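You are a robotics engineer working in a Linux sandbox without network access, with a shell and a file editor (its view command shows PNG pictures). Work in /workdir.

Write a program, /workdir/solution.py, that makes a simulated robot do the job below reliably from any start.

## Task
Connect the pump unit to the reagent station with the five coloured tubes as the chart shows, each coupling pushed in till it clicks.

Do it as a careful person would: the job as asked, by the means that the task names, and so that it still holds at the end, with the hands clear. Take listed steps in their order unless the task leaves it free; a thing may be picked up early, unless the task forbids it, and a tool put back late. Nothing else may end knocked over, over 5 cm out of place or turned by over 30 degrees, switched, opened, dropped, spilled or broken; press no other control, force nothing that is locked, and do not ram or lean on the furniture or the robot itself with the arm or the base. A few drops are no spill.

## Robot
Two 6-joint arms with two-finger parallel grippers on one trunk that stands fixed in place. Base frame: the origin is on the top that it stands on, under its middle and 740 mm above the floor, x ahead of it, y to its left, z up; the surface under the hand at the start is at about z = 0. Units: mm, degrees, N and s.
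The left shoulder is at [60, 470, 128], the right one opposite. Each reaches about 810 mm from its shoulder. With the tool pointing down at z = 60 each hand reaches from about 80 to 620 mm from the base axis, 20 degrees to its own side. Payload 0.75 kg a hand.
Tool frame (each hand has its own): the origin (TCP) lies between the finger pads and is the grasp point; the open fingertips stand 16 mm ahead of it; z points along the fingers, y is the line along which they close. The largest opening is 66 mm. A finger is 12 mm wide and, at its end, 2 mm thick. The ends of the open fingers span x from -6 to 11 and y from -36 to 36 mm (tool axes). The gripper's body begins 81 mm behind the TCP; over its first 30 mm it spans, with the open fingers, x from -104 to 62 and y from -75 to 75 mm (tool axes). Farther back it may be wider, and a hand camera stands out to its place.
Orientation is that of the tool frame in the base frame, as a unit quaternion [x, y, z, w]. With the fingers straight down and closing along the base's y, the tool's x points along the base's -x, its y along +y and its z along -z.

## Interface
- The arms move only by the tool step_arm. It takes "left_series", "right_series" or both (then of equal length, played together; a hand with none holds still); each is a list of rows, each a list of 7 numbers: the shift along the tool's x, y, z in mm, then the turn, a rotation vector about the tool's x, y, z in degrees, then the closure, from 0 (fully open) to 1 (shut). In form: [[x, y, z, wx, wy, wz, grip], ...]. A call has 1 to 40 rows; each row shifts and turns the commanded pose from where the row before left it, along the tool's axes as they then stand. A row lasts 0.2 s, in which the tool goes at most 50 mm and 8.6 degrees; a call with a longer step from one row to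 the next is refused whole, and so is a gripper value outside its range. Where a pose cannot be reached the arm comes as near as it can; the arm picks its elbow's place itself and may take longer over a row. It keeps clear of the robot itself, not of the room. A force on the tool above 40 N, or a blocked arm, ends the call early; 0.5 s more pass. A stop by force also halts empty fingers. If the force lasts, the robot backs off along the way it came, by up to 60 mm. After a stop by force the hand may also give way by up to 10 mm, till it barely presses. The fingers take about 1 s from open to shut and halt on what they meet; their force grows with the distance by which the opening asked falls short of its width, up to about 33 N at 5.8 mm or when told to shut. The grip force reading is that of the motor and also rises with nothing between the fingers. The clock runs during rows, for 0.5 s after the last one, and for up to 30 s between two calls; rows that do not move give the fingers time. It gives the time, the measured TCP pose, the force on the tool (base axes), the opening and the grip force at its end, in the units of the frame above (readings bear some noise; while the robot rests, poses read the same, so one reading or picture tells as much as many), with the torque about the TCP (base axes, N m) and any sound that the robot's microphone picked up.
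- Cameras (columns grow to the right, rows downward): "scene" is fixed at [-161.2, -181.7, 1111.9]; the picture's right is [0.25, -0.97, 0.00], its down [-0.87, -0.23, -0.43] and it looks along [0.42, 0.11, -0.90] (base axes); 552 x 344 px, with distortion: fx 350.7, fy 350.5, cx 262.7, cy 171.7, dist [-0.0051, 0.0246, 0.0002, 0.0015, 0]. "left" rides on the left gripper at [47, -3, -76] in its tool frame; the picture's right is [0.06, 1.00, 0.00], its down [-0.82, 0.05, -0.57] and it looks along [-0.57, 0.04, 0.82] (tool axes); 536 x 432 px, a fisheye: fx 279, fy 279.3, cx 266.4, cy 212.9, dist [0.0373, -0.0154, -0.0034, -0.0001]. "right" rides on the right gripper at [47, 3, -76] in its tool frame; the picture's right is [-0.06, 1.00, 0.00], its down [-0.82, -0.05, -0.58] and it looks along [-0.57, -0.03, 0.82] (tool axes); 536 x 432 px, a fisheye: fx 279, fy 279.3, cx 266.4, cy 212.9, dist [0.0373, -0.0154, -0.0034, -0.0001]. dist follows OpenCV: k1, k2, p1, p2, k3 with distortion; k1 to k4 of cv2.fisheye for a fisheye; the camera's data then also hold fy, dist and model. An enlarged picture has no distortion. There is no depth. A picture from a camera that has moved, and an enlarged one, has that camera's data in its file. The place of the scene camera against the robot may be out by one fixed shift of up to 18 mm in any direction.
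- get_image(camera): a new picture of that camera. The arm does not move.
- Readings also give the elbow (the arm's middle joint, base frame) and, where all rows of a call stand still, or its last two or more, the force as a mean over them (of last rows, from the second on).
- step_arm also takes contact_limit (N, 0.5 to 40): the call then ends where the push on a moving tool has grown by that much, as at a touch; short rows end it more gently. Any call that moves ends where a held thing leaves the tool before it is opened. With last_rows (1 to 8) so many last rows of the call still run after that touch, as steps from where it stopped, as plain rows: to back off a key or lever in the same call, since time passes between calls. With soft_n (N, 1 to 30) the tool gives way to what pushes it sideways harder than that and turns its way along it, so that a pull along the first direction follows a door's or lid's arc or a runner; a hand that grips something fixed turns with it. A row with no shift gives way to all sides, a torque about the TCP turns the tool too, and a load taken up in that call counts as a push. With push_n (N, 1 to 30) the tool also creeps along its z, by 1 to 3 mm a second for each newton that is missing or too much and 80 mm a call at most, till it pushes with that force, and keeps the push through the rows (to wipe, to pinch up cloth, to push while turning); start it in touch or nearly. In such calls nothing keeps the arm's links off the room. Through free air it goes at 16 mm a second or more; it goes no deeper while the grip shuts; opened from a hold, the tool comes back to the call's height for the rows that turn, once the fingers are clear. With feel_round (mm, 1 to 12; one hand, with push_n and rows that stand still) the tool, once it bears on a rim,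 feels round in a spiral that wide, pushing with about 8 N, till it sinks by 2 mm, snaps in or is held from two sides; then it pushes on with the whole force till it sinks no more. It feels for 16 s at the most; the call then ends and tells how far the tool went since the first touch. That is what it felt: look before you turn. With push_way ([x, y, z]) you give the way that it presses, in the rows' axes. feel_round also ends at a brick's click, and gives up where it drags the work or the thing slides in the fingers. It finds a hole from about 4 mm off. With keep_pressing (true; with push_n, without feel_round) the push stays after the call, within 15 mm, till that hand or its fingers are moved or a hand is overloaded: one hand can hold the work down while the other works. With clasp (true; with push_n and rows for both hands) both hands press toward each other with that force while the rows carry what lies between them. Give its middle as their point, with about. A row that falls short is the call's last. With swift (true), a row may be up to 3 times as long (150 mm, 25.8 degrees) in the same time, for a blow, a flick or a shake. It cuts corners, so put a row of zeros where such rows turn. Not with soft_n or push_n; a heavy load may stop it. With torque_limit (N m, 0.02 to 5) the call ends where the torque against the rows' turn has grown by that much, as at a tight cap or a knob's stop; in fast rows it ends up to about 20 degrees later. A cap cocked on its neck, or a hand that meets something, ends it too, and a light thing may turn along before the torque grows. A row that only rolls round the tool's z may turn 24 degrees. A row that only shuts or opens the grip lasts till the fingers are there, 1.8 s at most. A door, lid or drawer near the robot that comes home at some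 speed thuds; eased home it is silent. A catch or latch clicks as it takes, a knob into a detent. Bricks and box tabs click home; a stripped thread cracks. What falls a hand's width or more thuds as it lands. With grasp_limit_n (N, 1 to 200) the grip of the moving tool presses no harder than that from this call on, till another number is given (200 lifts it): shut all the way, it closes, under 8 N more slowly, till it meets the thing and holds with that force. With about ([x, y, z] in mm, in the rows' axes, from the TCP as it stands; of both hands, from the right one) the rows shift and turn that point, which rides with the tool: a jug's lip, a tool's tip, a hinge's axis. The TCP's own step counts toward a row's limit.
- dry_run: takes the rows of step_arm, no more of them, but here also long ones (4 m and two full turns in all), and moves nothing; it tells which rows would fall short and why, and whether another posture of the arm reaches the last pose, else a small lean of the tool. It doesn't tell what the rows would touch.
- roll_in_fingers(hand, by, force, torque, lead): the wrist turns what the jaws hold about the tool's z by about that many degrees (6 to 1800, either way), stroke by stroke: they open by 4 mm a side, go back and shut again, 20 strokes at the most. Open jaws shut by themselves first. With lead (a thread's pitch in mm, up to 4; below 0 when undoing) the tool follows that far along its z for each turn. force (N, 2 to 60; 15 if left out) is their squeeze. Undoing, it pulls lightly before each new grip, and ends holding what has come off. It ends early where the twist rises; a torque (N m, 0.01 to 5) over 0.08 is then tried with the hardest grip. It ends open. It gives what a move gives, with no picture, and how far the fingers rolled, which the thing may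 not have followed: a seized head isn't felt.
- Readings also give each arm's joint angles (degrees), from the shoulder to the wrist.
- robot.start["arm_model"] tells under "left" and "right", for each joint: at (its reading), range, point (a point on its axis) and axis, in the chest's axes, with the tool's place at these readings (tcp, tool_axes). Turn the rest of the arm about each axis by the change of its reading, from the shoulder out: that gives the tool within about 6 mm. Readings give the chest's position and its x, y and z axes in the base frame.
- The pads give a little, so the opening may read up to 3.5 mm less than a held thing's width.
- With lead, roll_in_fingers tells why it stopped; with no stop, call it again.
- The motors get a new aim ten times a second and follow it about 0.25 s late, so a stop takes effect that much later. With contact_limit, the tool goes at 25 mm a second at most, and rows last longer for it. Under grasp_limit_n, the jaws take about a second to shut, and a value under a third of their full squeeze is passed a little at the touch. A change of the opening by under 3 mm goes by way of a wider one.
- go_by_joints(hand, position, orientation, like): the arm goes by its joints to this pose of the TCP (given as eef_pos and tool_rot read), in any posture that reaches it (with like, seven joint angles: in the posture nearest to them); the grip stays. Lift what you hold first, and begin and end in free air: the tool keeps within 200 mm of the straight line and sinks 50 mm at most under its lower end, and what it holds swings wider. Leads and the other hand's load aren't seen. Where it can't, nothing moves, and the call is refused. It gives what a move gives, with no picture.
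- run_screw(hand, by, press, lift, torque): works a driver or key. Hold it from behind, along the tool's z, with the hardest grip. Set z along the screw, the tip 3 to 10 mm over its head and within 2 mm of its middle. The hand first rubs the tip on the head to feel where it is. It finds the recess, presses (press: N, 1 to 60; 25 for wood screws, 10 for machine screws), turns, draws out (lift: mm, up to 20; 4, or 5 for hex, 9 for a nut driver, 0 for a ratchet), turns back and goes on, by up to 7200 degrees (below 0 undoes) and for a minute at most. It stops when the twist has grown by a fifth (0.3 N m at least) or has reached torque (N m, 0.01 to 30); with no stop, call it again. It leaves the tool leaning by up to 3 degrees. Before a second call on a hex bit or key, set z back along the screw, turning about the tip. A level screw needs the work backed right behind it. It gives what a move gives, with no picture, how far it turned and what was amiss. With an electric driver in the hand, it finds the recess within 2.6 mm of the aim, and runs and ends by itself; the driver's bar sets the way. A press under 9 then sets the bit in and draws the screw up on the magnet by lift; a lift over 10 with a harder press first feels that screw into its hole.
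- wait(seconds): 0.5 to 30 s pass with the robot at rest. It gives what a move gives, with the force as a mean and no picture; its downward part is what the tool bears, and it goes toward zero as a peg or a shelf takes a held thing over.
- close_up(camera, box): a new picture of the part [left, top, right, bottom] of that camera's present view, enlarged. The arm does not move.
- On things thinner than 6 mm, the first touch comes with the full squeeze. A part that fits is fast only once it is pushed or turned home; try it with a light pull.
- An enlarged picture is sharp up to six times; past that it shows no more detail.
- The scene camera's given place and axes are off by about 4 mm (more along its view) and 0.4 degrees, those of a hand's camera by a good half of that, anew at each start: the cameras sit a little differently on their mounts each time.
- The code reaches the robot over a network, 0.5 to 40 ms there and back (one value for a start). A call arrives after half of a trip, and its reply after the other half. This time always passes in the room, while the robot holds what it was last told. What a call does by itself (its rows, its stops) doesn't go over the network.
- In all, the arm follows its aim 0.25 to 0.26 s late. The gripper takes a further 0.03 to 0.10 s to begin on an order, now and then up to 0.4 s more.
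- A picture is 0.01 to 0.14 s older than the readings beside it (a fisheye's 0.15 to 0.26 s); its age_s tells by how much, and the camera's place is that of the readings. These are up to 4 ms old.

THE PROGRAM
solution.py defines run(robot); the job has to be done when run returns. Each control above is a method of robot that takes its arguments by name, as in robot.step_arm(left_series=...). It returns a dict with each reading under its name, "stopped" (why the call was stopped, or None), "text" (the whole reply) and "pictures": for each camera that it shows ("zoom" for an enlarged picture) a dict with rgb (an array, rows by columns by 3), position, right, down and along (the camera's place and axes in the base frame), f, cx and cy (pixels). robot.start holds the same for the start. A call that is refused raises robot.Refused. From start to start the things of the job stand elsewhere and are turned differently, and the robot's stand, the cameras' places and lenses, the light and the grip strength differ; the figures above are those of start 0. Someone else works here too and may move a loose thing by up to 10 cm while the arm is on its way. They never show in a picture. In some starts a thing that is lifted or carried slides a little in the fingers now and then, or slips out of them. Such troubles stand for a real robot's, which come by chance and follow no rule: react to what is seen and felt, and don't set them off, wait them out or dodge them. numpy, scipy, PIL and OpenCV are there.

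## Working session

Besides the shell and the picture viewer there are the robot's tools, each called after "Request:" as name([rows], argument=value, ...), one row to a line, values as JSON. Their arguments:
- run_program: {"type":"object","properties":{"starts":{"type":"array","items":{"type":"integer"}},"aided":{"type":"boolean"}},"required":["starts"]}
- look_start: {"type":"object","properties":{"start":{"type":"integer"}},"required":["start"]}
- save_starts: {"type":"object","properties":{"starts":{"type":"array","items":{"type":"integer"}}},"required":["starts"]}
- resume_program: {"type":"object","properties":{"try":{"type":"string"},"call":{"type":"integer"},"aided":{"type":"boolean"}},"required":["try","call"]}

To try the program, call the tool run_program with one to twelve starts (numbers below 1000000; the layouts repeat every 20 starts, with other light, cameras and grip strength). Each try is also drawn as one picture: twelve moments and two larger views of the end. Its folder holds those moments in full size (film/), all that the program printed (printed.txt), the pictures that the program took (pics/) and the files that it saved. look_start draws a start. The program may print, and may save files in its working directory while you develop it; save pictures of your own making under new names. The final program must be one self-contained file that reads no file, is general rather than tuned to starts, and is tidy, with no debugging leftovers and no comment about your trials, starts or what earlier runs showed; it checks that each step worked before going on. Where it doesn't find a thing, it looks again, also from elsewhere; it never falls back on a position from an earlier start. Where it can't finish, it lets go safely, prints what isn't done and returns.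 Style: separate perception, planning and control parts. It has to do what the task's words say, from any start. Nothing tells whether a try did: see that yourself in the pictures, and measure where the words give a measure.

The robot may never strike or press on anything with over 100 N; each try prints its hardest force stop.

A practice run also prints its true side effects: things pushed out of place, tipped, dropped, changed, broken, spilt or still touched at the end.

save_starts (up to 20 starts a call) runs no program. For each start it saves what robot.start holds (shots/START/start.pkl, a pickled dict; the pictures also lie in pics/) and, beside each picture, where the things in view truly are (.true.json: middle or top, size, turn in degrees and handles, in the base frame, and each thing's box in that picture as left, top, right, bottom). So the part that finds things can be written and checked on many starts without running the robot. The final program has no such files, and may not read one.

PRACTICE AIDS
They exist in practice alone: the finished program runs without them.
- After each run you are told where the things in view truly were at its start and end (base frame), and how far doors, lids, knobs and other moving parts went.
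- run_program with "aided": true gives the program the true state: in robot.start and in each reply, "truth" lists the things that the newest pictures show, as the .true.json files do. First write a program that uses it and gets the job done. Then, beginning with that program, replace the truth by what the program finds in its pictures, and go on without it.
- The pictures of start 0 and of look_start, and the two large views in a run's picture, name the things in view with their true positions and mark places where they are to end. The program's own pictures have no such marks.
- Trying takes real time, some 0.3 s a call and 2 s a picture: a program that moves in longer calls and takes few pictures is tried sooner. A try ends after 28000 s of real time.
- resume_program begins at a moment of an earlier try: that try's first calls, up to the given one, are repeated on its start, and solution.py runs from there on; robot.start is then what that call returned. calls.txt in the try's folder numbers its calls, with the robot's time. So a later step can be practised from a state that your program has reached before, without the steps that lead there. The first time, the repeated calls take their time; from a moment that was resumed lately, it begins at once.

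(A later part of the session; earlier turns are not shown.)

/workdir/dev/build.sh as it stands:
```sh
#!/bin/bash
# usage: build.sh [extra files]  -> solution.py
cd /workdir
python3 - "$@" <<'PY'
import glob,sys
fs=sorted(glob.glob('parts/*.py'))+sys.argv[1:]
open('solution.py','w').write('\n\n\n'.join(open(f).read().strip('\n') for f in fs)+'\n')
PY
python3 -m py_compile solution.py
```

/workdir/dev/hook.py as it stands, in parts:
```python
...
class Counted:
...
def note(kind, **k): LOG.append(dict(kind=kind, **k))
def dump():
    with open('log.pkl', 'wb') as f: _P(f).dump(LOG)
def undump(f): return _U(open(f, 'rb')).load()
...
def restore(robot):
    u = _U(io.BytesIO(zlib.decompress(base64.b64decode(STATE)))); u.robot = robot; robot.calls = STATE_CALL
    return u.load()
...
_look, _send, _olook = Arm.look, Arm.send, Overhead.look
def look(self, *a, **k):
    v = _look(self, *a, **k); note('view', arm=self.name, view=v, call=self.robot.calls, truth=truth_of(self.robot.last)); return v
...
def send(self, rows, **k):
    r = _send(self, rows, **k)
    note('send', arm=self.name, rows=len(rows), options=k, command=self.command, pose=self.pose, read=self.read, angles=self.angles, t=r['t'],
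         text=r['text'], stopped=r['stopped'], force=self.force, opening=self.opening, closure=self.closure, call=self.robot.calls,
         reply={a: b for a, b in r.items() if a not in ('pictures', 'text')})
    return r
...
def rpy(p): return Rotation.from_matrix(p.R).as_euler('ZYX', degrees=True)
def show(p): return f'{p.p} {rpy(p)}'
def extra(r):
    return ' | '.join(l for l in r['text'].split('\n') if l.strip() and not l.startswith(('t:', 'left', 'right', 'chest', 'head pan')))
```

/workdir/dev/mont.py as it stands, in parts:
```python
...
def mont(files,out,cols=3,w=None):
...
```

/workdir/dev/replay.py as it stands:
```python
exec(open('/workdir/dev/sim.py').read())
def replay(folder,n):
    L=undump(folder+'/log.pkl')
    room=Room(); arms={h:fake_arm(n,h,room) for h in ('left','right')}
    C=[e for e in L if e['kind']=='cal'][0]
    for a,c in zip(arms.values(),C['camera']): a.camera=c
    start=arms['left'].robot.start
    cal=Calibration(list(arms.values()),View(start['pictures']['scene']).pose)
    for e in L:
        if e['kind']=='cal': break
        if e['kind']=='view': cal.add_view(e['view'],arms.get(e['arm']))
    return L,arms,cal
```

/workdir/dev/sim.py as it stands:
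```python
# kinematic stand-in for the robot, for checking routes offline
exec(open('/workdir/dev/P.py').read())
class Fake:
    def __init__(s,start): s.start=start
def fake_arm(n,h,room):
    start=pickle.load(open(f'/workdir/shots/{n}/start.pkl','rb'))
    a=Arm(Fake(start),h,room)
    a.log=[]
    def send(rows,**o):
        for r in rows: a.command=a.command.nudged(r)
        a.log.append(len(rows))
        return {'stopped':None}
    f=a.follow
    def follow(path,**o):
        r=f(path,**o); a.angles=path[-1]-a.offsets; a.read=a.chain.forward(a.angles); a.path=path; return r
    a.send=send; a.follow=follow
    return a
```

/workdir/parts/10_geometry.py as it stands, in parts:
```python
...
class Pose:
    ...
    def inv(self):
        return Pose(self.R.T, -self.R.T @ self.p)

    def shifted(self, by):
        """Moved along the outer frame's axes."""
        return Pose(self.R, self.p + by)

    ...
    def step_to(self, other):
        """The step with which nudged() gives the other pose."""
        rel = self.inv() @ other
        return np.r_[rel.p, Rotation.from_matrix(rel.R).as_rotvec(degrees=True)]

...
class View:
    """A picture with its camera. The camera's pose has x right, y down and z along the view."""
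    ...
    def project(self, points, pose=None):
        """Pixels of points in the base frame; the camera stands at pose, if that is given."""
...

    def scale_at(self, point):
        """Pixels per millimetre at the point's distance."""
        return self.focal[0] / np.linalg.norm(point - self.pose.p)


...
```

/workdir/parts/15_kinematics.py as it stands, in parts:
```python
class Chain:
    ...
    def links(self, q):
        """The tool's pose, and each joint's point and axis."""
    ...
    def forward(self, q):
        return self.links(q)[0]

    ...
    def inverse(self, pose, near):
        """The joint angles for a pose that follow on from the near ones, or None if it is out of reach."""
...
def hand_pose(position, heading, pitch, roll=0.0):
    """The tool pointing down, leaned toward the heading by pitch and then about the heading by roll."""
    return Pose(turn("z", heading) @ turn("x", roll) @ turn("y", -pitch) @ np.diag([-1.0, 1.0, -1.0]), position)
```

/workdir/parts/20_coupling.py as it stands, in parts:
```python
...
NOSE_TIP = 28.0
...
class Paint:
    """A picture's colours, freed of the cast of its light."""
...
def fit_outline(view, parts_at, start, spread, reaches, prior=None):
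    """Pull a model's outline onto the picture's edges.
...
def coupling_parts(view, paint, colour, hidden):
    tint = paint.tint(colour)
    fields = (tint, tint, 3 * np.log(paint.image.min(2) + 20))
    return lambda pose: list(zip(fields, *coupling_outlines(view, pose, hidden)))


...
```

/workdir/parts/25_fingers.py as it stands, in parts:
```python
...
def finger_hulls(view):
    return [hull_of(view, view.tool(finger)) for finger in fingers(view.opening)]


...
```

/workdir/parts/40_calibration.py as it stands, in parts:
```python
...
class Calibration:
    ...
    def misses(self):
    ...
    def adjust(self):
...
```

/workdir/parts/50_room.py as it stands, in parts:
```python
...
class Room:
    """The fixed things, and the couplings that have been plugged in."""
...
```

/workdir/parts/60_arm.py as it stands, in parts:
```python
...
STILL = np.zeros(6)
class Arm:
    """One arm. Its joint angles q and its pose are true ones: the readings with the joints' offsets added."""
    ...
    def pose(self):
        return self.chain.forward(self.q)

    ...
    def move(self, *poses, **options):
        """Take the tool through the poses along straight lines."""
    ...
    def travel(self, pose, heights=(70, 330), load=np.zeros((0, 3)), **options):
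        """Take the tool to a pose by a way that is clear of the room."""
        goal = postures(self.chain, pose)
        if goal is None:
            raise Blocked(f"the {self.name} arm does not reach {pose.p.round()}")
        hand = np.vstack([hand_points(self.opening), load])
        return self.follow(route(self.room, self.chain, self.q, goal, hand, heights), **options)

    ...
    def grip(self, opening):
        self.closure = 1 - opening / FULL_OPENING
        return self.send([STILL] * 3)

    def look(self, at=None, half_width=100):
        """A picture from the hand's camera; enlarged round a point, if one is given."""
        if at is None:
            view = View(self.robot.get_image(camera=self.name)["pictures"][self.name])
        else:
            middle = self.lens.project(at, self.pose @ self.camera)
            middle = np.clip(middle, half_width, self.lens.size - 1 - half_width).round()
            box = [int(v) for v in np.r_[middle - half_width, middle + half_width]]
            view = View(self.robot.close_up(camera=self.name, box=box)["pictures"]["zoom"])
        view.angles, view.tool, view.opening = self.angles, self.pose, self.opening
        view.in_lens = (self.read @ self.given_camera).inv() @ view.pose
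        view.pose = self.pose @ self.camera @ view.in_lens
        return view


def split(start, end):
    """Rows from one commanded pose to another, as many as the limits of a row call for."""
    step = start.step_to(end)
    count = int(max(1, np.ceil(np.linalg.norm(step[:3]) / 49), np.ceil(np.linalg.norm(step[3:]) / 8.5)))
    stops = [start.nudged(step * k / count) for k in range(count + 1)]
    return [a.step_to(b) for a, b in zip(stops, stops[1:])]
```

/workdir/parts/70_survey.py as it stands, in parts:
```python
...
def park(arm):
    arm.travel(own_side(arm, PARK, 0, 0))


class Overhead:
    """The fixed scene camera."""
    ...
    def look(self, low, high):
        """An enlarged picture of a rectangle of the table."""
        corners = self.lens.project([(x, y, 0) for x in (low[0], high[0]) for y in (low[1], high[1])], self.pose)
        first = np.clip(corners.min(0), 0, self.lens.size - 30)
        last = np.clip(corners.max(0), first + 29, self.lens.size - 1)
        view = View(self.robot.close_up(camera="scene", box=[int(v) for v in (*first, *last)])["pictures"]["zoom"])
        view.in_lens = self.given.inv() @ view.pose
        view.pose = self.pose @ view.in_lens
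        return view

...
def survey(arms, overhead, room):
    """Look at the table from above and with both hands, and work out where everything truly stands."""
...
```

```bash
cd /workdir; cat > dev/e2.py <<'EOF'
def refit(view, colour, guess, spread=(10, 10, 6, 5, 5, 20), reaches=(6, 4, 3, 2, 1.2, 0.8, 0.6)):
    fit = fit_outline(view, coupling_parts(view, Paint(view.rgb), colour, finger_hulls(view)), guess, spread, reaches)
    note('fit', pose=fit.pose)
    return fit
K = np.array([2.4, 4.0, 4.5, 1.1, 1.8, 0.6])
def run(robot):
    robot = Counted(robot)
    room, arms, oh, cal, held, port = restore(robot)
    arm = arms[0]
    def rep(r): print(r['t'], port.inv()((arm.pose @ held)((NOSE_TIP, 0, 0))), rpy(arm.pose @ held), arm.force, extra(r))
    try:
        start = arm.pose
        g = start.shifted(port.R[:, 0] * 20)
        rep(arm.move(g, speed=25))
        q = arm.chain.inverse(g, arm.q); tool, pts, ax = arm.chain.links(q)
        lead = arm.chain.inverse(arm.command, arm.angles) + arm.offsets - q
        tip = (tool @ held)((NOSE_TIP, 0, 0))
        for f in list(range(3, 28, 3)) + [15, 5, 0, -4, -8, -12, 0]:
            dq = np.cross(ax, tip - pts) @ port.R[:, 0] * f / 1000 / K
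            r = arm.send(split(arm.command, arm.chain.forward(q - arm.offsets + lead + dq)) + [STILL]); print(f, end=' '); rep(r)
        v = arm.look((arm.pose @ held).p); h2 = arm.pose.inv() @ refit(v, 'blue', arm.pose @ held).pose
        print(held.step_to(h2))
        rep(arm.grip(30))
        v = arm.look((arm.pose @ held).p); print(show(port.inv() @ refit(v, 'blue', arm.pose @ held).pose))
    finally:
        dump()
EOF
dev/build.sh dev/hook.py dev/state.py dev/e2.py
```

```text
(no output)
```

Request:
resume_program(try="008_start8", call=53)

```text
start 8: the program ran to its end; ended at 87 s after 20 calls; force stops 0; side effects: none; picture: runs/011_start8/film.png
truly, at the start (base frame, mm): blue tube middle [254.0, -49.0, 3.0]; blue coupling middle [249.0, 239.0, 8.0], turned -89.0 degrees; blue coupling middle [259.0, -337.0, 8.0], turned -97.0 degrees; green tube middle [179.0, -62.0, 3.0]; green coupling middle [182.0, 226.0, 8.0], turned -62.0 degrees; green coupling middle [175.0, -350.0, 8.0], turned -70.0 degrees; red tube middle [325.0, -97.0, 3.0]; red coupling middle [337.0, 190.0, 8.0], turned -48.0 degrees; red coupling middle [313.0, -385.0, 8.0], turned -49.0 degrees; yellow tube middle [106.0, 78.0, 3.0]; yellow coupling middle [158.0, 362.0, 8.0], turned -74.0 degrees; yellow coupling middle [55.0, -205.0, 8.0], turned -117.0 degrees; black tube middle [215.0, -50.0, 3.0]; black coupling middle [215.0, 238.0, 8.0], turned -66.0 degrees; black coupling middle [215.0, -338.0, 8.0], turned -72.0 degrees
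truly, at the end (base frame, mm): blue tube middle [243.0, -93.0, 16.0]; blue coupling middle [348.0, 110.0, 60.0], turned 101.0 degrees; blue coupling middle [264.0, -371.0, 8.0], turned 166.0 degrees; green tube middle [179.0, -62.0, 3.0]; green coupling middle [182.0, 226.0, 8.0], turned -62.0 degrees; green coupling middle [175.0, -350.0, 8.0], turned -70.0 degrees; red tube middle [325.0, -97.0, 3.0]; red coupling middle [337.0, 190.0, 8.0], turned -48.0 degrees; red coupling middle [313.0, -385.0, 8.0], turned -49.0 degrees; yellow tube middle [106.0, 78.0, 3.0]; yellow coupling middle [158.0, 362.0, 8.0], turned -74.0 degrees; yellow coupling middle [55.0, -205.0, 8.0], turned -117.0 degrees; black tube middle [215.0, -50.0, 3.0]; black coupling middle [215.0, 238.0, 8.0], turned 4.0 degrees; black coupling middle [215.0, -338.0, 8.0], turned 13.0 degrees
71.1 [ 7.1  1.7 -0.8] [1.5 0.8 0.3] [-6.8  8.4  2.3] 
3 72.0 [ 8.   1.8 -0.7] [1.5 0.6 0.4] [-6.6  4.4  4.1] 
6 72.9 [ 8.9  1.8 -0.9] [1.3 0.7 0.3] [-9.5  5.9  1. ] 
9 73.8 [ 9.   1.9 -0.7] [1.3 0.5 0.4] [-10.8   5.4   1. ] 
12 74.8 [ 9.7  2.  -0.8] [1.3 0.4 0.4] [-12.    5.8   0.1] 
15 75.7 [10.1  2.1 -0.8] [1.4 0.4 0.5] [-12.8   5.3   1.8] 
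18 76.6 [13.6  2.5 -0.4] [1.2 0.1 0.3] [-11.3   2.5  -2.6] heard: snap
21 77.5 [13.7  2.6 -0.5] [1.4 0.1 0.1] [-15.2   3.1  -0.1] 
24 78.5 [13.8  2.7 -0.4] [ 1.4 -0.   0.2] [-15.8   3.8  -2.1] 
27 79.4 [13.9  2.7 -0.5] [ 1.1 -0.   0.6] [-19.5   6.3  -1.3] 
15 80.3 [13.7  2.5 -0.5] [1.3 0.1 0.5] [-10.9   5.   -2.4] 
5 81.2 [13.6  2.1 -0.4] [ 1.2 -0.   0.4] [-5.   5.1  1.1] 
0 82.2 [13.8  1.6 -0.5] [ 1.3 -0.   0.3] [-0.9  1.7  1.6] 
-4 83.1 [13.6  1.7 -0.6] [1.4 0.1 0.3] [1.2 0.6 3.5] 
-8 84.0 [13.6  1.5 -0.5] [1.3 0.1 0.3] [ 2.3 -0.2  3.7] 
-12 84.9 [13.5  1.3 -0.5] [1.4 0.1 0.2] [6.9 0.5 2. ] 
0 85.8 [13.7  1.7 -0.6] [1.2 0.2 0.4] [-2.7  4.   1.4] 
[-0.1 -0.   0.   0.1 -0.4 -0.4]
87.3 [13.3  1.1 -1.2] [1.2 0.5 0.2] [-1.6  2.8 -0.2] 
[-14.6   1.4  -0.5] [ 0.5 -0.3  0.8]
```

```bash
cd /workdir; python3 - <<'EOF'
s=open('parts/60_arm.py').read()
a=s.index("    def look(self"); b=s.index("        view.angles, view.tool")
s=s[:a]+'''    def look(self, at=None, margin=0):
        """A picture from the hand's camera; if points are given, enlarged to them with a margin in pixels."""
        if at is None:
            view = View(self.robot.get_image(camera=self.name)["pictures"][self.name])
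        else:
            box = self.lens.box_round(self.lens.project(np.reshape(at, (-1, 3)), self.pose @ self.camera), margin)
            view = View(self.robot.close_up(camera=self.name, box=box)["pictures"]["zoom"])
'''+s[b:]
open('parts/60_arm.py','w').write(s)
s=open('parts/10_geometry.py').read()
s=s.replace('''    def scale_at(self''','''    def box_round(self, pixels, margin):
        """Left, top, right and bottom of the part of the picture that holds these pixels."""
        first = np.clip(pixels.min(0) - margin, 0, self.size - 41)
        last = np.clip(pixels.max(0) + margin, first + 40, self.size - 1)
        return [int(v) for v in (*first, *last)]

    def scale_at(self''')
open('parts/10_geometry.py','w').write(s)
s=open('parts/70_survey.py').read()
a=s.index("        first = np.clip"); b=s.index("        view.in_lens = self.given")
s=s[:a]+'''        view = View(self.robot.close_up(camera="scene", box=self.lens.box_round(corners, 0))["pictures"]["zoom"])
'''+s[b:]
open('parts/70_survey.py','w').write(s)
EOF
cat > dev/e3.py <<'EOF'
def run(robot):
    robot = Counted(robot)
    try:
        room = Room(); arms = [Arm(robot, n, room) for n in ('left', 'right')]; oh = Overhead(robot)
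        cal = survey(arms, oh, room)
        note('cal', offsets=[a.offsets for a in arms], camera=[a.camera for a in arms], units=dict(cal.units), couplings=dict(cal.couplings), scene=oh.pose)
        print(len(cal.couplings), *[f'{u.p} {u.heading:.1f}' for u in cal.units.values()])
        for arm, (name, u) in zip(arms, cal.units.items()):
            arm.travel(u @ hand_pose((-85, 0, 90), 0, 30))
            arm.look(u([(0, y, z) for y in (-140, 140) for z in (-58, 20)]), 8)
            if name == 'pump':
                arm.travel(u @ hand_pose((-80, 0, 190), 0, 48))
                arm.look()
            park(arm)
    finally:
        dump()
EOF
dev/build.sh dev/hook.py dev/e3.py
```

```text
(no output)
```

Request:
run_program(starts=[0,1,2,3,4,5,6,7,8,9,10,11])

```text
start 0: the program ran to its end; ended at 68 s after 38 calls; force stops 0; side effects: none; picture: runs/012_start0/film.png
truly, at the start (base frame, mm): blue tube middle [233.0, -37.0, 4.0]; blue coupling middle [172.0, 240.0, 8.0], turned -78.0 degrees; blue coupling middle [272.0, -320.0, 8.0], turned -178.0 degrees; green tube middle [236.0, 158.0, 5.0]; green coupling middle [173.0, 439.0, 8.0], turned -76.0 degrees; green coupling middle [298.0, -123.0, 8.0], turned -77.0 degrees; red tube middle [280.0, 75.0, 3.0]; red coupling middle [295.0, 363.0, 8.0], turned 17.0 degrees; red coupling middle [270.0, -212.0, 8.0], turned 11.0 degrees; yellow tube middle [95.0, 64.0, 3.0]; yellow coupling middle [89.0, 352.0, 8.0], turned -63.0 degrees; yellow coupling middle [102.0, -224.0, 8.0], turned -106.0 degrees; black tube middle [208.0, 77.0, 3.0]; black coupling middle [269.0, 358.0, 8.0], turned 51.0 degrees; black coupling middle [154.0, -205.0, 8.0], turned -77.0 degrees
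truly, at the end (base frame, mm): blue tube middle [233.0, -37.0, 4.0]; blue coupling middle [172.0, 240.0, 8.0], turned -78.0 degrees; blue coupling middle [272.0, -320.0, 8.0], turned -178.0 degrees; green tube middle [236.0, 158.0, 5.0]; green coupling middle [173.0, 439.0, 8.0], turned -76.0 degrees; green coupling middle [298.0, -123.0, 8.0], turned -77.0 degrees; red tube middle [280.0, 75.0, 3.0]; red coupling middle [295.0, 363.0, 8.0], turned 17.0 degrees; red coupling middle [270.0, -212.0, 8.0], turned 11.0 degrees; yellow tube middle [95.0, 64.0, 3.0]; yellow coupling middle [89.0, 352.0, 8.0], turned -63.0 degrees; yellow coupling middle [102.0, -224.0, 8.0], turned -106.0 degrees; black tube middle [208.0, 77.0, 3.0]; black coupling middle [269.0, 358.0, 8.0], turned 51.0 degrees; black coupling middle [154.0, -205.0, 8.0], turned -77.0 degrees
10 [309.2 208.6  60.4] -0.2 [ 308.3 -111.8   60.5] -0.4

start 1: the program ran to its end; ended at 63 s after 38 calls; force stops 0; side effects: none; picture: runs/012_start1/film.png
truly, at the start (base frame, mm): blue tube middle [365.0, 83.0, 3.0]; blue coupling middle [410.0, 367.0, 8.0], turned 66.0 degrees; blue coupling middle [309.0, -200.0, 8.0], turned 84.0 degrees; green tube middle [277.0, -31.0, 3.0]; green coupling middle [273.0, 257.0, 8.0], turned -61.0 degrees; green coupling middle [282.0, -319.0, 8.0], turned -69.0 degrees; red tube middle [417.0, 67.0, 3.0]; red coupling middle [460.0, 351.0, 8.0], turned -54.0 degrees; red coupling middle [373.0, -218.0, 8.0], turned -55.0 degrees; yellow tube middle [186.0, 119.0, 3.0]; yellow coupling middle [190.0, 407.0, 8.0], turned -65.0 degrees; yellow coupling middle [182.0, -169.0, 8.0], turned -108.0 degrees; black tube middle [343.0,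 -16.0, 4.0]; black coupling middle [371.0, 270.0, 8.0], turned 43.0 degrees; black coupling middle [331.0, -304.0, 8.0], turned 1.0 degrees
truly, at the end (base frame, mm): blue tube middle [365.0, 83.0, 3.0]; blue coupling middle [410.0, 367.0, 8.0], turned 66.0 degrees; blue coupling middle [309.0, -200.0, 8.0], turned 84.0 degrees; green tube middle [277.0, -31.0, 3.0]; green coupling middle [273.0, 257.0, 8.0], turned -61.0 degrees; green coupling middle [282.0, -319.0, 8.0], turned -69.0 degrees; red tube middle [417.0, 67.0, 3.0]; red coupling middle [460.0, 351.0, 8.0], turned -54.0 degrees; red coupling middle [373.0, -218.0, 8.0], turned -55.0 degrees; yellow tube middle [186.0, 119.0, 3.0]; yellow coupling middle [190.0, 407.0, 8.0], turned -65.0 degrees; yellow coupling middle [182.0, -169.0, 8.0], turned -108.0 degrees; black tube middle [343.0, -16.0, 4.0]; black coupling middle [371.0, 270.0, 8.0], turned 43.0 degrees; black coupling middle [331.0, -304.0, 8.0], turned 1.0 degrees
10 [455.  154.1  60.1] -0.9 [ 451.5 -164.8   59.9] -1.3

start 2: the program ran to its end; ended at 68 s after 38 calls; force stops 0; side effects: none; picture: runs/012_start2/film.png
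truly, at the start (base frame, mm): blue tube middle [200.0, 39.0, 3.0]; blue coupling middle [193.0, 327.0, 8.0], turned -89.0 degrees; blue coupling middle [206.0, -249.0, 8.0], turned -97.0 degrees; green tube middle [105.0, 35.0, 3.0]; green coupling middle [83.0, 323.0, 8.0], turned -57.0 degrees; green coupling middle [128.0, -252.0, 8.0], turned -65.0 degrees; red tube middle [254.0, -102.0, 3.0]; red coupling middle [266.0, 185.0, 8.0], turned -48.0 degrees; red coupling middle [242.0, -390.0, 8.0], turned -49.0 degrees; yellow tube middle [63.0, 51.0, 3.0]; yellow coupling middle [42.0, 338.0, 8.0], turned -60.0 degrees; yellow coupling middle [84.0, -236.0, 8.0], turned -103.0 degrees; black tube middle [168.0, -48.0, 3.0]; black coupling middle [161.0, 240.0, 8.0], turned -60.0 degrees; black coupling middle [175.0, -336.0, 8.0], turned -68.0 degrees
truly, at the end (base frame, mm): blue tube middle [200.0, 39.0, 3.0]; blue coupling middle [193.0, 327.0, 8.0], turned -89.0 degrees; blue coupling middle [206.0, -249.0, 8.0], turned -97.0 degrees; green tube middle [105.0, 35.0, 3.0]; green coupling middle [83.0, 323.0, 8.0], turned -57.0 degrees; green coupling middle [128.0, -252.0, 8.0], turned -65.0 degrees; red tube middle [254.0, -102.0, 3.0]; red coupling middle [266.0, 185.0, 8.0], turned -48.0 degrees; red coupling middle [242.0, -390.0, 8.0], turned -49.0 degrees; yellow tube middle [63.0, 51.0, 3.0]; yellow coupling middle [42.0, 338.0, 8.0], turned -60.0 degrees; yellow coupling middle [84.0, -236.0, 8.0], turned -103.0 degrees; black tube middle [168.0, -48.0, 3.0]; black coupling middle [161.0, 240.0, 8.0], turned -60.0 degrees; black coupling middle [175.0, -336.0, 8.0], turned -68.0 degrees
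10 [307.8 109.6  60.4] -0.2 [ 304.5 -210.1   60.8] -0.4

start 3: the program ran to its end; ended at 68 s after 38 calls; force stops 0; side effects: none; picture: runs/012_start3/film.png
truly, at the start (base frame, mm): blue tube middle [389.0, 86.0, 3.0]; blue coupling middle [364.0, 373.0, 8.0], turned -77.0 degrees; blue coupling middle [435.0, -196.0, 8.0], turned 109.0 degrees; green tube middle [277.0, 24.0, 3.0]; green coupling middle [279.0, 313.0, 8.0], turned -62.0 degrees; green coupling middle [274.0, -263.0, 8.0], turned -70.0 degrees; red tube middle [427.0, -68.0, 4.0]; red coupling middle [445.0, 217.0, 8.0], turned -147.0 degrees; red coupling middle [385.0, -352.0, 8.0], turned 36.0 degrees; yellow tube middle [233.0, -79.0, 3.0]; yellow coupling middle [231.0, 210.0, 8.0], turned -64.0 degrees; yellow coupling middle [235.0, -366.0, 8.0], turned -107.0 degrees; black tube middle [309.0, -26.0, 3.0]; black coupling middle [311.0, 262.0, 8.0], turned -62.0 degrees; black coupling middle [308.0, -314.0, 8.0], turned -70.0 degrees
truly, at the end (base frame, mm): blue tube middle [389.0, 86.0, 3.0]; blue coupling middle [364.0, 373.0, 8.0], turned -77.0 degrees; blue coupling middle [435.0, -196.0, 8.0], turned 109.0 degrees; green tube middle [277.0, 24.0, 3.0]; green coupling middle [279.0, 313.0, 8.0], turned -62.0 degrees; green coupling middle [274.0, -263.0, 8.0], turned -70.0 degrees; red tube middle [427.0, -68.0, 4.0]; red coupling middle [445.0, 217.0, 8.0], turned -147.0 degrees; red coupling middle [385.0, -352.0, 8.0], turned 36.0 degrees; yellow tube middle [233.0, -79.0, 3.0]; yellow coupling middle [231.0, 210.0, 8.0], turned -64.0 degrees; yellow coupling middle [235.0, -366.0, 8.0], turned -107.0 degrees; black tube middle [309.0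, -26.0, 3.0]; black coupling middle [311.0, 262.0, 8.0], turned -62.0 degrees; black coupling middle [308.0, -314.0, 8.0], turned -70.0 degrees
10 [462.6 166.4  60. ] 1.2 [ 465.3 -151.2   60.6] 0.0

start 4: the program ran to its end; ended at 65 s after 38 calls; force stops 0; side effects: none; picture: runs/012_start4/film.png
truly, at the start (base frame, mm): blue tube middle [195.0, 63.0, 3.0]; blue coupling middle [201.0, 351.0, 8.0], turned -91.0 degrees; blue coupling middle [189.0, -225.0, 8.0], turned -99.0 degrees; green tube middle [108.0, 39.0, 4.0]; green coupling middle [126.0, 325.0, 8.0], turned -58.0 degrees; green coupling middle [81.0, -247.0, 8.0], turned 104.0 degrees; red tube middle [317.0, -79.0, 3.0]; red coupling middle [308.0, 209.0, 8.0], turned -44.0 degrees; red coupling middle [325.0, -367.0, 8.0], turned -45.0 degrees; yellow tube middle [86.0, 22.0, 3.0]; yellow coupling middle [34.0, 305.0, 8.0], turned -79.0 degrees; yellow coupling middle [147.0, -257.0, 8.0], turned -59.0 degrees; black tube middle [238.0, -69.0, 3.0]; black coupling middle [230.0, 218.0, 8.0], turned -60.0 degrees; black coupling middle [246.0, -357.0, 8.0], turned -68.0 degrees
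truly, at the end (base frame, mm): blue tube middle [195.0, 63.0, 3.0]; blue coupling middle [201.0, 351.0, 8.0], turned -91.0 degrees; blue coupling middle [189.0, -225.0, 8.0], turned -99.0 degrees; green tube middle [108.0, 39.0, 4.0]; green coupling middle [126.0, 325.0, 8.0], turned -58.0 degrees; green coupling middle [81.0, -247.0, 8.0], turned 104.0 degrees; red tube middle [317.0, -79.0, 3.0]; red coupling middle [308.0, 209.0, 8.0], turned -44.0 degrees; red coupling middle [325.0, -367.0, 8.0], turned -45.0 degrees; yellow tube middle [86.0, 22.0, 3.0]; yellow coupling middle [34.0, 305.0, 8.0], turned -79.0 degrees; yellow coupling middle [147.0, -257.0, 8.0], turned -59.0 degrees; black tube middle [238.0, -69.0, 3.0]; black coupling middle [230.0, 218.0, 8.0], turned -60.0 degrees; black coupling middle [246.0, -357.0, 8.0], turned -68.0 degrees
10 [360.  109.9  60.4] 0.4 [ 360.2 -210.9   60.5] -0.2

start 5: the program ran to its end; ended at 47 s after 30 calls; force stops 0; side effects: none; picture: runs/012_start5/film.png
truly, at the start (base frame, mm): blue tube middle [318.0, 64.0, 3.0]; blue coupling middle [325.0, 352.0, 8.0], turned -91.0 degrees; blue coupling middle [311.0, -224.0, 8.0], turned -99.0 degrees; green tube middle [156.0, 71.0, 3.0]; green coupling middle [99.0, 352.0, 8.0], turned -83.0 degrees; green coupling middle [232.0, -205.0, 8.0], turned 4.0 degrees; red tube middle [360.0, -36.0, 4.0]; red coupling middle [337.0, 251.0, 8.0], turned 77.0 degrees; red coupling middle [400.0, -321.0, 9.0], turned -79.0 degrees; yellow tube middle [195.0, -50.0, 4.0]; yellow coupling middle [180.0, 235.0, 8.0], turned -178.0 degrees; yellow coupling middle [176.0, -336.0, 8.0], turned 119.0 degrees; black tube middle [383.0, -144.0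, 3.0]; black coupling middle [388.0, 143.0, 8.0], turned -76.0 degrees; black coupling middle [353.0, -430.0, 8.0], turned -40.0 degrees
truly, at the end (base frame, mm): blue tube middle [318.0, 64.0, 3.0]; blue coupling middle [325.0, 352.0, 8.0], turned -91.0 degrees; blue coupling middle [311.0, -224.0, 8.0], turned -99.0 degrees; green tube middle [156.0, 71.0, 3.0]; green coupling middle [99.0, 352.0, 8.0], turned -83.0 degrees; green coupling middle [232.0, -205.0, 8.0], turned 4.0 degrees; red tube middle [360.0, -36.0, 4.0]; red coupling middle [337.0, 251.0, 8.0], turned 77.0 degrees; red coupling middle [400.0, -321.0, 9.0], turned -79.0 degrees; yellow tube middle [195.0, -50.0, 4.0]; yellow coupling middle [180.0, 235.0, 8.0], turned -178.0 degrees; yellow coupling middle [176.0, -336.0, 8.0], turned 119.0 degrees; black tube middle [383.0, -144.0, 3.0]; black coupling middle [388.0, 143.0, 8.0], turned -76.0 degrees; black coupling middle [353.0, -430.0, 8.0], turned -40.0 degrees
10

start 6: the program ran to its end; ended at 67 s after 38 calls; force stops 0; side effects: none; picture: runs/012_start6/film.png
truly, at the start (base frame, mm): blue tube middle [319.0, 97.0, 3.0]; blue coupling middle [303.0, 385.0, 8.0], turned 101.0 degrees; blue coupling middle [331.0, -190.0, 8.0], turned 106.0 degrees; green tube middle [225.0, 94.0, 4.0]; green coupling middle [230.0, 373.0, 8.0], turned -93.0 degrees; green coupling middle [148.0, -180.0, 8.0], turned -57.0 degrees; red tube middle [296.0, 26.0, 4.0]; red coupling middle [333.0, 312.0, 8.0], turned -97.0 degrees; red coupling middle [272.0, -260.0, 8.0], turned 40.0 degrees; yellow tube middle [107.0, -17.0, 3.0]; yellow coupling middle [93.0, 271.0, 8.0], turned -61.0 degrees; yellow coupling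 middle [121.0, -304.0, 8.0], turned -104.0 degrees; black tube middle [190.0, 28.0, 3.0]; black coupling middle [164.0, 315.0, 8.0], turned -63.0 degrees; black coupling middle [200.0, -258.0, 8.0], turned -69.0 degrees
truly, at the end (base frame, mm): blue tube middle [319.0, 97.0, 3.0]; blue coupling middle [303.0, 385.0, 8.0], turned 101.0 degrees; blue coupling middle [331.0, -190.0, 8.0], turned 106.0 degrees; green tube middle [225.0, 94.0, 4.0]; green coupling middle [230.0, 373.0, 8.0], turned -93.0 degrees; green coupling middle [148.0, -180.0, 8.0], turned -57.0 degrees; red tube middle [296.0, 26.0, 4.0]; red coupling middle [333.0, 312.0, 8.0], turned -97.0 degrees; red coupling middle [272.0, -260.0, 8.0], turned 40.0 degrees; yellow tube middle [107.0, -17.0, 3.0]; yellow coupling middle [93.0, 271.0, 8.0], turned -61.0 degrees; yellow coupling middle [121.0, -304.0, 8.0], turned -104.0 degrees; black tube middle [190.0, 28.0, 3.0]; black coupling middle [164.0, 315.0, 8.0], turned -63.0 degrees; black coupling middle [200.0, -258.0, 8.0], turned -69.0 degrees
10 [360.8 157.8  60.8] -0.0 [ 360.6 -162.7   60.8] 0.1

start 7: the program ran to its end; ended at 68 s after 38 calls; force stops 0; side effects: none; picture: runs/012_start7/film.png
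truly, at the start (base frame, mm): blue tube middle [241.0, 41.0, 3.0]; blue coupling middle [212.0, 327.0, 8.0], turned -84.0 degrees; blue coupling middle [270.0, -246.0, 8.0], turned -92.0 degrees; green tube middle [162.0, 22.0, 3.0]; green coupling middle [161.0, 310.0, 8.0], turned -62.0 degrees; green coupling middle [162.0, -266.0, 8.0], turned -69.0 degrees; red tube middle [307.0, 17.0, 7.0]; red coupling middle [323.0, 303.0, 8.0], turned 172.0 degrees; red coupling middle [346.0, -267.0, 8.0], turned 10.0 degrees; yellow tube middle [77.0, 24.0, 3.0]; yellow coupling middle [101.0, 311.0, 8.0], turned -69.0 degrees; yellow coupling middle [53.0, -263.0, 8.0], turned -112.0 degrees; black tube middle [323.0, -59.0, 3.0]; black coupling middle [342.0, 227.0, 8.0], turned 33.0 degrees; black coupling middle [317.0, -345.0, 8.0], turned -121.0 degrees
truly, at the end (base frame, mm): blue tube middle [241.0, 41.0, 3.0]; blue coupling middle [212.0, 327.0, 8.0], turned -84.0 degrees; blue coupling middle [270.0, -246.0, 8.0], turned -92.0 degrees; green tube middle [162.0, 22.0, 3.0]; green coupling middle [161.0, 310.0, 8.0], turned -62.0 degrees; green coupling middle [162.0, -266.0, 8.0], turned -69.0 degrees; red tube middle [307.0, 17.0, 7.0]; red coupling middle [323.0, 303.0, 8.0], turned 172.0 degrees; red coupling middle [346.0, -267.0, 8.0], turned 10.0 degrees; yellow tube middle [77.0, 24.0, 3.0]; yellow coupling middle [101.0, 311.0, 8.0], turned -69.0 degrees; yellow coupling middle [53.0, -263.0, 8.0], turned -112.0 degrees; black tube middle [323.0, -59.0, 3.0]; black coupling middle [342.0, 227.0, 8.0], turned 33.0 degrees; black coupling middle [317.0, -345.0, 8.0], turned -121.0 degrees
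10 [360.6 105.4  61.9] -0.2 [ 359.6 -214.5   60.9] -0.4

start 8: the program ran to its end; ended at 66 s after 38 calls; force stops 0; side effects: none; picture: runs/012_start8/film.png
truly, at the start (base frame, mm): blue tube middle [254.0, -49.0, 3.0]; blue coupling middle [249.0, 239.0, 8.0], turned -89.0 degrees; blue coupling middle [259.0, -337.0, 8.0], turned -97.0 degrees; green tube middle [179.0, -62.0, 3.0]; green coupling middle [182.0, 226.0, 8.0], turned -62.0 degrees; green coupling middle [175.0, -350.0, 8.0], turned -70.0 degrees; red tube middle [325.0, -97.0, 3.0]; red coupling middle [337.0, 190.0, 8.0], turned -48.0 degrees; red coupling middle [313.0, -385.0, 8.0], turned -49.0 degrees; yellow tube middle [106.0, 78.0, 3.0]; yellow coupling middle [158.0, 362.0, 8.0], turned -74.0 degrees; yellow coupling middle [55.0, -205.0, 8.0], turned -117.0 degrees; black tube middle [215.0, -50.0, 3.0]; black coupling middle [215.0, 238.0, 8.0], turned -66.0 degrees; black coupling middle [215.0, -338.0, 8.0], turned -72.0 degrees
truly, at the end (base frame, mm): blue tube middle [254.0, -49.0, 3.0]; blue coupling middle [249.0, 239.0, 8.0], turned -89.0 degrees; blue coupling middle [259.0, -337.0, 8.0], turned -97.0 degrees; green tube middle [179.0, -62.0, 3.0]; green coupling middle [182.0, 226.0, 8.0], turned -62.0 degrees; green coupling middle [175.0, -350.0, 8.0], turned -70.0 degrees; red tube middle [325.0, -97.0, 3.0]; red coupling middle [337.0, 190.0, 8.0], turned -48.0 degrees; red coupling middle [313.0, -385.0, 8.0], turned -49.0 degrees; yellow tube middle [106.0, 78.0, 3.0]; yellow coupling middle [158.0, 362.0, 8.0], turned -74.0 degrees; yellow coupling middle [55.0, -205.0, 8.0], turned -117.0 degrees; black tube middle [215.0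, -50.0, 3.0]; black coupling middle [215.0, 238.0, 8.0], turned -66.0 degrees; black coupling middle [215.0, -338.0, 8.0], turned -72.0 degrees
10 [356.3 113.4  60.9] 0.6 [ 360.3 -207.1   61.1] 0.9

start 9: the program ran to its end; ended at 75 s after 38 calls; force stops 0; side effects: none; picture: runs/012_start9/film.png
truly, at the start (base frame, mm): blue tube middle [268.0, 58.0, 5.0]; blue coupling middle [296.0, 344.0, 8.0], turned -6.0 degrees; blue coupling middle [190.0, -216.0, 8.0], turned 155.0 degrees; green tube middle [218.0, -135.0, 4.0]; green coupling middle [229.0, 152.0, 8.0], turned 29.0 degrees; green coupling middle [229.0, -422.0, 8.0], turned -87.0 degrees; red tube middle [208.0, 64.0, 4.0]; red coupling middle [157.0, 347.0, 8.0], turned 134.0 degrees; red coupling middle [265.0, -218.0, 9.0], turned -75.0 degrees; yellow tube middle [70.0, -12.0, 3.0]; yellow coupling middle [114.0, 271.0, 8.0], turned 69.0 degrees; yellow coupling middle [33.0, -297.0, 8.0], turned -34.0 degrees; black tube middle [92.0, 60.0, 4.0]; black coupling middle [13.0, 336.0, 8.0], turned -47.0 degrees; black coupling middle [146.0, -222.0, 8.0], turned -56.0 degrees
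truly, at the end (base frame, mm): blue tube middle [268.0, 58.0, 5.0]; blue coupling middle [296.0, 344.0, 8.0], turned -6.0 degrees; blue coupling middle [190.0, -216.0, 8.0], turned 155.0 degrees; green tube middle [218.0, -135.0, 4.0]; green coupling middle [229.0, 152.0, 8.0], turned 29.0 degrees; green coupling middle [229.0, -422.0, 8.0], turned -87.0 degrees; red tube middle [208.0, 64.0, 4.0]; red coupling middle [157.0, 347.0, 8.0], turned 134.0 degrees; red coupling middle [265.0, -218.0, 9.0], turned -75.0 degrees; yellow tube middle [70.0, -12.0, 3.0]; yellow coupling middle [114.0, 271.0, 8.0], turned 69.0 degrees; yellow coupling middle [33.0, -297.0, 8.0], turned -34.0 degrees; black tube middle [92.0, 60.0, 4.0]; black coupling middle [13.0, 336.0, 8.0], turned -47.0 degrees; black coupling middle [146.0, -222.0, 8.0], turned -56.0 degrees
10 [305.2 108.4  61.7] -0.1 [ 305.  -211.9   62. ] 0.1

start 10: the program ran to its end; ended at 68 s after 38 calls; force stops 0; side effects: none; picture: runs/012_start10/film.png
truly, at the start (base frame, mm): blue tube middle [263.0, 102.0, 4.0]; blue coupling middle [217.0, 386.0, 8.0], turned 144.0 degrees; blue coupling middle [312.0, -181.0, 8.0], turned 16.0 degrees; green tube middle [266.0, 86.0, 3.0]; green coupling middle [294.0, 373.0, 8.0], turned 30.0 degrees; green coupling middle [231.0, -199.0, 8.0], turned -101.0 degrees; red tube middle [350.0, -38.0, 5.0]; red coupling middle [373.0, 248.0, 9.0], turned -100.0 degrees; red coupling middle [338.0, -325.0, 8.0], turned -54.0 degrees; yellow tube middle [231.0, -86.0, 3.0]; yellow coupling middle [177.0, 197.0, 8.0], turned 79.0 degrees; yellow coupling middle [284.0, -369.0, 8.0], turned -57.0 degrees; black tube middle [361.0, 44.0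, 4.0]; black coupling middle [359.0, 332.0, 8.0], turned -101.0 degrees; black coupling middle [360.0, -243.0, 8.0], turned -167.0 degrees
truly, at the end (base frame, mm): blue tube middle [263.0, 102.0, 4.0]; blue coupling middle [312.0, -181.0, 8.0], turned 16.0 degrees; green tube middle [266.0, 86.0, 3.0]; green coupling middle [294.0, 373.0, 8.0], turned 30.0 degrees; green coupling middle [231.0, -199.0, 8.0], turned -101.0 degrees; red tube middle [350.0, -38.0, 5.0]; red coupling middle [373.0, 248.0, 9.0], turned -100.0 degrees; red coupling middle [338.0, -325.0, 8.0], turned -54.0 degrees; yellow tube middle [231.0, -86.0, 3.0]; yellow coupling middle [177.0, 197.0, 8.0], turned 79.0 degrees; yellow coupling middle [284.0, -369.0, 8.0], turned -57.0 degrees; black tube middle [361.0, 44.0, 4.0]; black coupling middle [359.0, 332.0, 8.0], turned -101.0 degrees; black coupling middle [360.0, -243.0, 8.0], turned -167.0 degrees
10 [410.  164.6  61.2] 0.5 [ 412.  -156.7   60.6] -0.1

start 11: the program ran to its end; ended at 66 s after 38 calls; force stops 0; side effects: none; picture: runs/012_start11/film.png
truly, at the start (base frame, mm): blue tube middle [290.0, -81.0, 3.0]; blue coupling middle [251.0, 204.0, 8.0], turned -84.0 degrees; blue coupling middle [330.0, -366.0, 8.0], turned -94.0 degrees; green tube middle [197.0, -102.0, 3.0]; green coupling middle [158.0, 183.0, 8.0], turned -30.0 degrees; green coupling middle [239.0, -386.0, 8.0], turned -90.0 degrees; red tube middle [315.0, 2.0, 3.0]; red coupling middle [298.0, 289.0, 8.0], turned -42.0 degrees; red coupling middle [332.0, -286.0, 8.0], turned -43.0 degrees; yellow tube middle [107.0, 51.0, 3.0]; yellow coupling middle [140.0, 337.0, 8.0], turned -71.0 degrees; yellow coupling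 middle [74.0, -235.0, 8.0], turned -114.0 degrees; black tube middle [222.0, 47.0, 3.0]; black coupling middle [223.0, 335.0, 8.0], turned 30.0 degrees; black coupling middle [226.0, -241.0, 8.0], turned 101.0 degrees
truly, at the end (base frame, mm): blue tube middle [290.0, -81.0, 3.0]; blue coupling middle [251.0, 204.0, 8.0], turned -84.0 degrees; blue coupling middle [330.0, -366.0, 8.0], turned -94.0 degrees; green tube middle [197.0, -102.0, 3.0]; green coupling middle [158.0, 183.0, 8.0], turned -30.0 degrees; green coupling middle [239.0, -386.0, 8.0], turned -90.0 degrees; red tube middle [315.0, 2.0, 3.0]; red coupling middle [298.0, 289.0, 8.0], turned -42.0 degrees; red coupling middle [332.0, -286.0, 8.0], turned -43.0 degrees; yellow tube middle [107.0, 51.0, 3.0]; yellow coupling middle [140.0, 337.0, 8.0], turned -71.0 degrees; yellow coupling middle [74.0, -235.0, 8.0], turned -114.0 degrees; black tube middle [222.0, 47.0, 3.0]; black coupling middle [223.0, 335.0, 8.0], turned 30.0 degrees; black coupling middle [226.0, -241.0, 8.0], turned 101.0 degrees
10 [353.6 160.5  60.6] 0.4 [ 354.3 -159.7   60.7] -0.6
```

```bash
cd /workdir; cat > dev/t2.py <<'EOF'
exec(open('/workdir/dev/replay.py').read())
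L,arms,cal=replay('runs/012_start5',5)
cal.adjust(); print([a.offsets for a in arms.values()],np.linalg.norm(cal.misses(),axis=1).round(1))
for arm,view,rays in cal.ring_views:
    camera=cal.camera(arm,view); w=rays@camera.R.T
    print(arm.name,(camera.p+w*((60-camera.p[2])/w[:,2:]))[:,:2].round().tolist())
ims=[]
for n in (0,1,2,3,4,6,7,9):
    V=[e['view'] for e in undump(f'runs/012_start{n}/log.pkl') if e['kind']=='view'][-3:]
    a,b,c=[bgr(v)[::-1,::-1] for v in V]
    ims.append(np.vstack([cv2.resize(x,(400,int(x.shape[0]*400/x.shape[1])),interpolation=cv2.INTER_AREA) for x in (b,a,c)]))
mont(ims,'v/a.png',4)
EOF
python3 dev/t2.py
```

```text
[array([-0.31, -0.39,  0.41,  0.24,  1.65, -3.11]), array([ 1.83,  0.01,  0.81, -3.  , -0.86,  1.07])] [0.4 0.5 0.2 0.2 0.1 0.2 0.2 0.1 0.1 0.  0.1 0.3 0.2 0.2 0.4 0.4 0.2 0.3 0.1 0.3 0.2 0.3 0.2 1.3 1.  2.5 2.1 1.9 1.4 1.  0.8 0.7 1.6 2.2 3.  3.1 2.2 1.9 2.5 2.9 2.7 0.7 0.2 1.1 3.3]
left [[412.0, 53.0], [411.0, 164.0], [412.0, 109.0]]
left [[417.0, 57.0], [414.0, 169.0], [415.0, 113.0], [419.0, -111.0]]
left [[134.0, 284.0], [411.0, 165.0]]
left []
left [[411.0, 215.0]]
right [[413.0, -319.0], [411.0, -158.0], [406.0, 161.0], [407.0, 108.0], [410.0, -104.0], [406.0, 217.0], [749.0, -230.0], [745.0, -112.0]]
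right [[413.0, 112.0], [414.0, -163.0], [414.0, -107.0], [414.0, 168.0], [2816.0, -1083.0]]
right [[404.0, -106.0], [406.0, -160.0]]
right []
right [[405.0, -157.0], [408.0, -264.0], [407.0, -211.0], [-13620.0, -3508.0], [-11173.0, 3950.0]]
```

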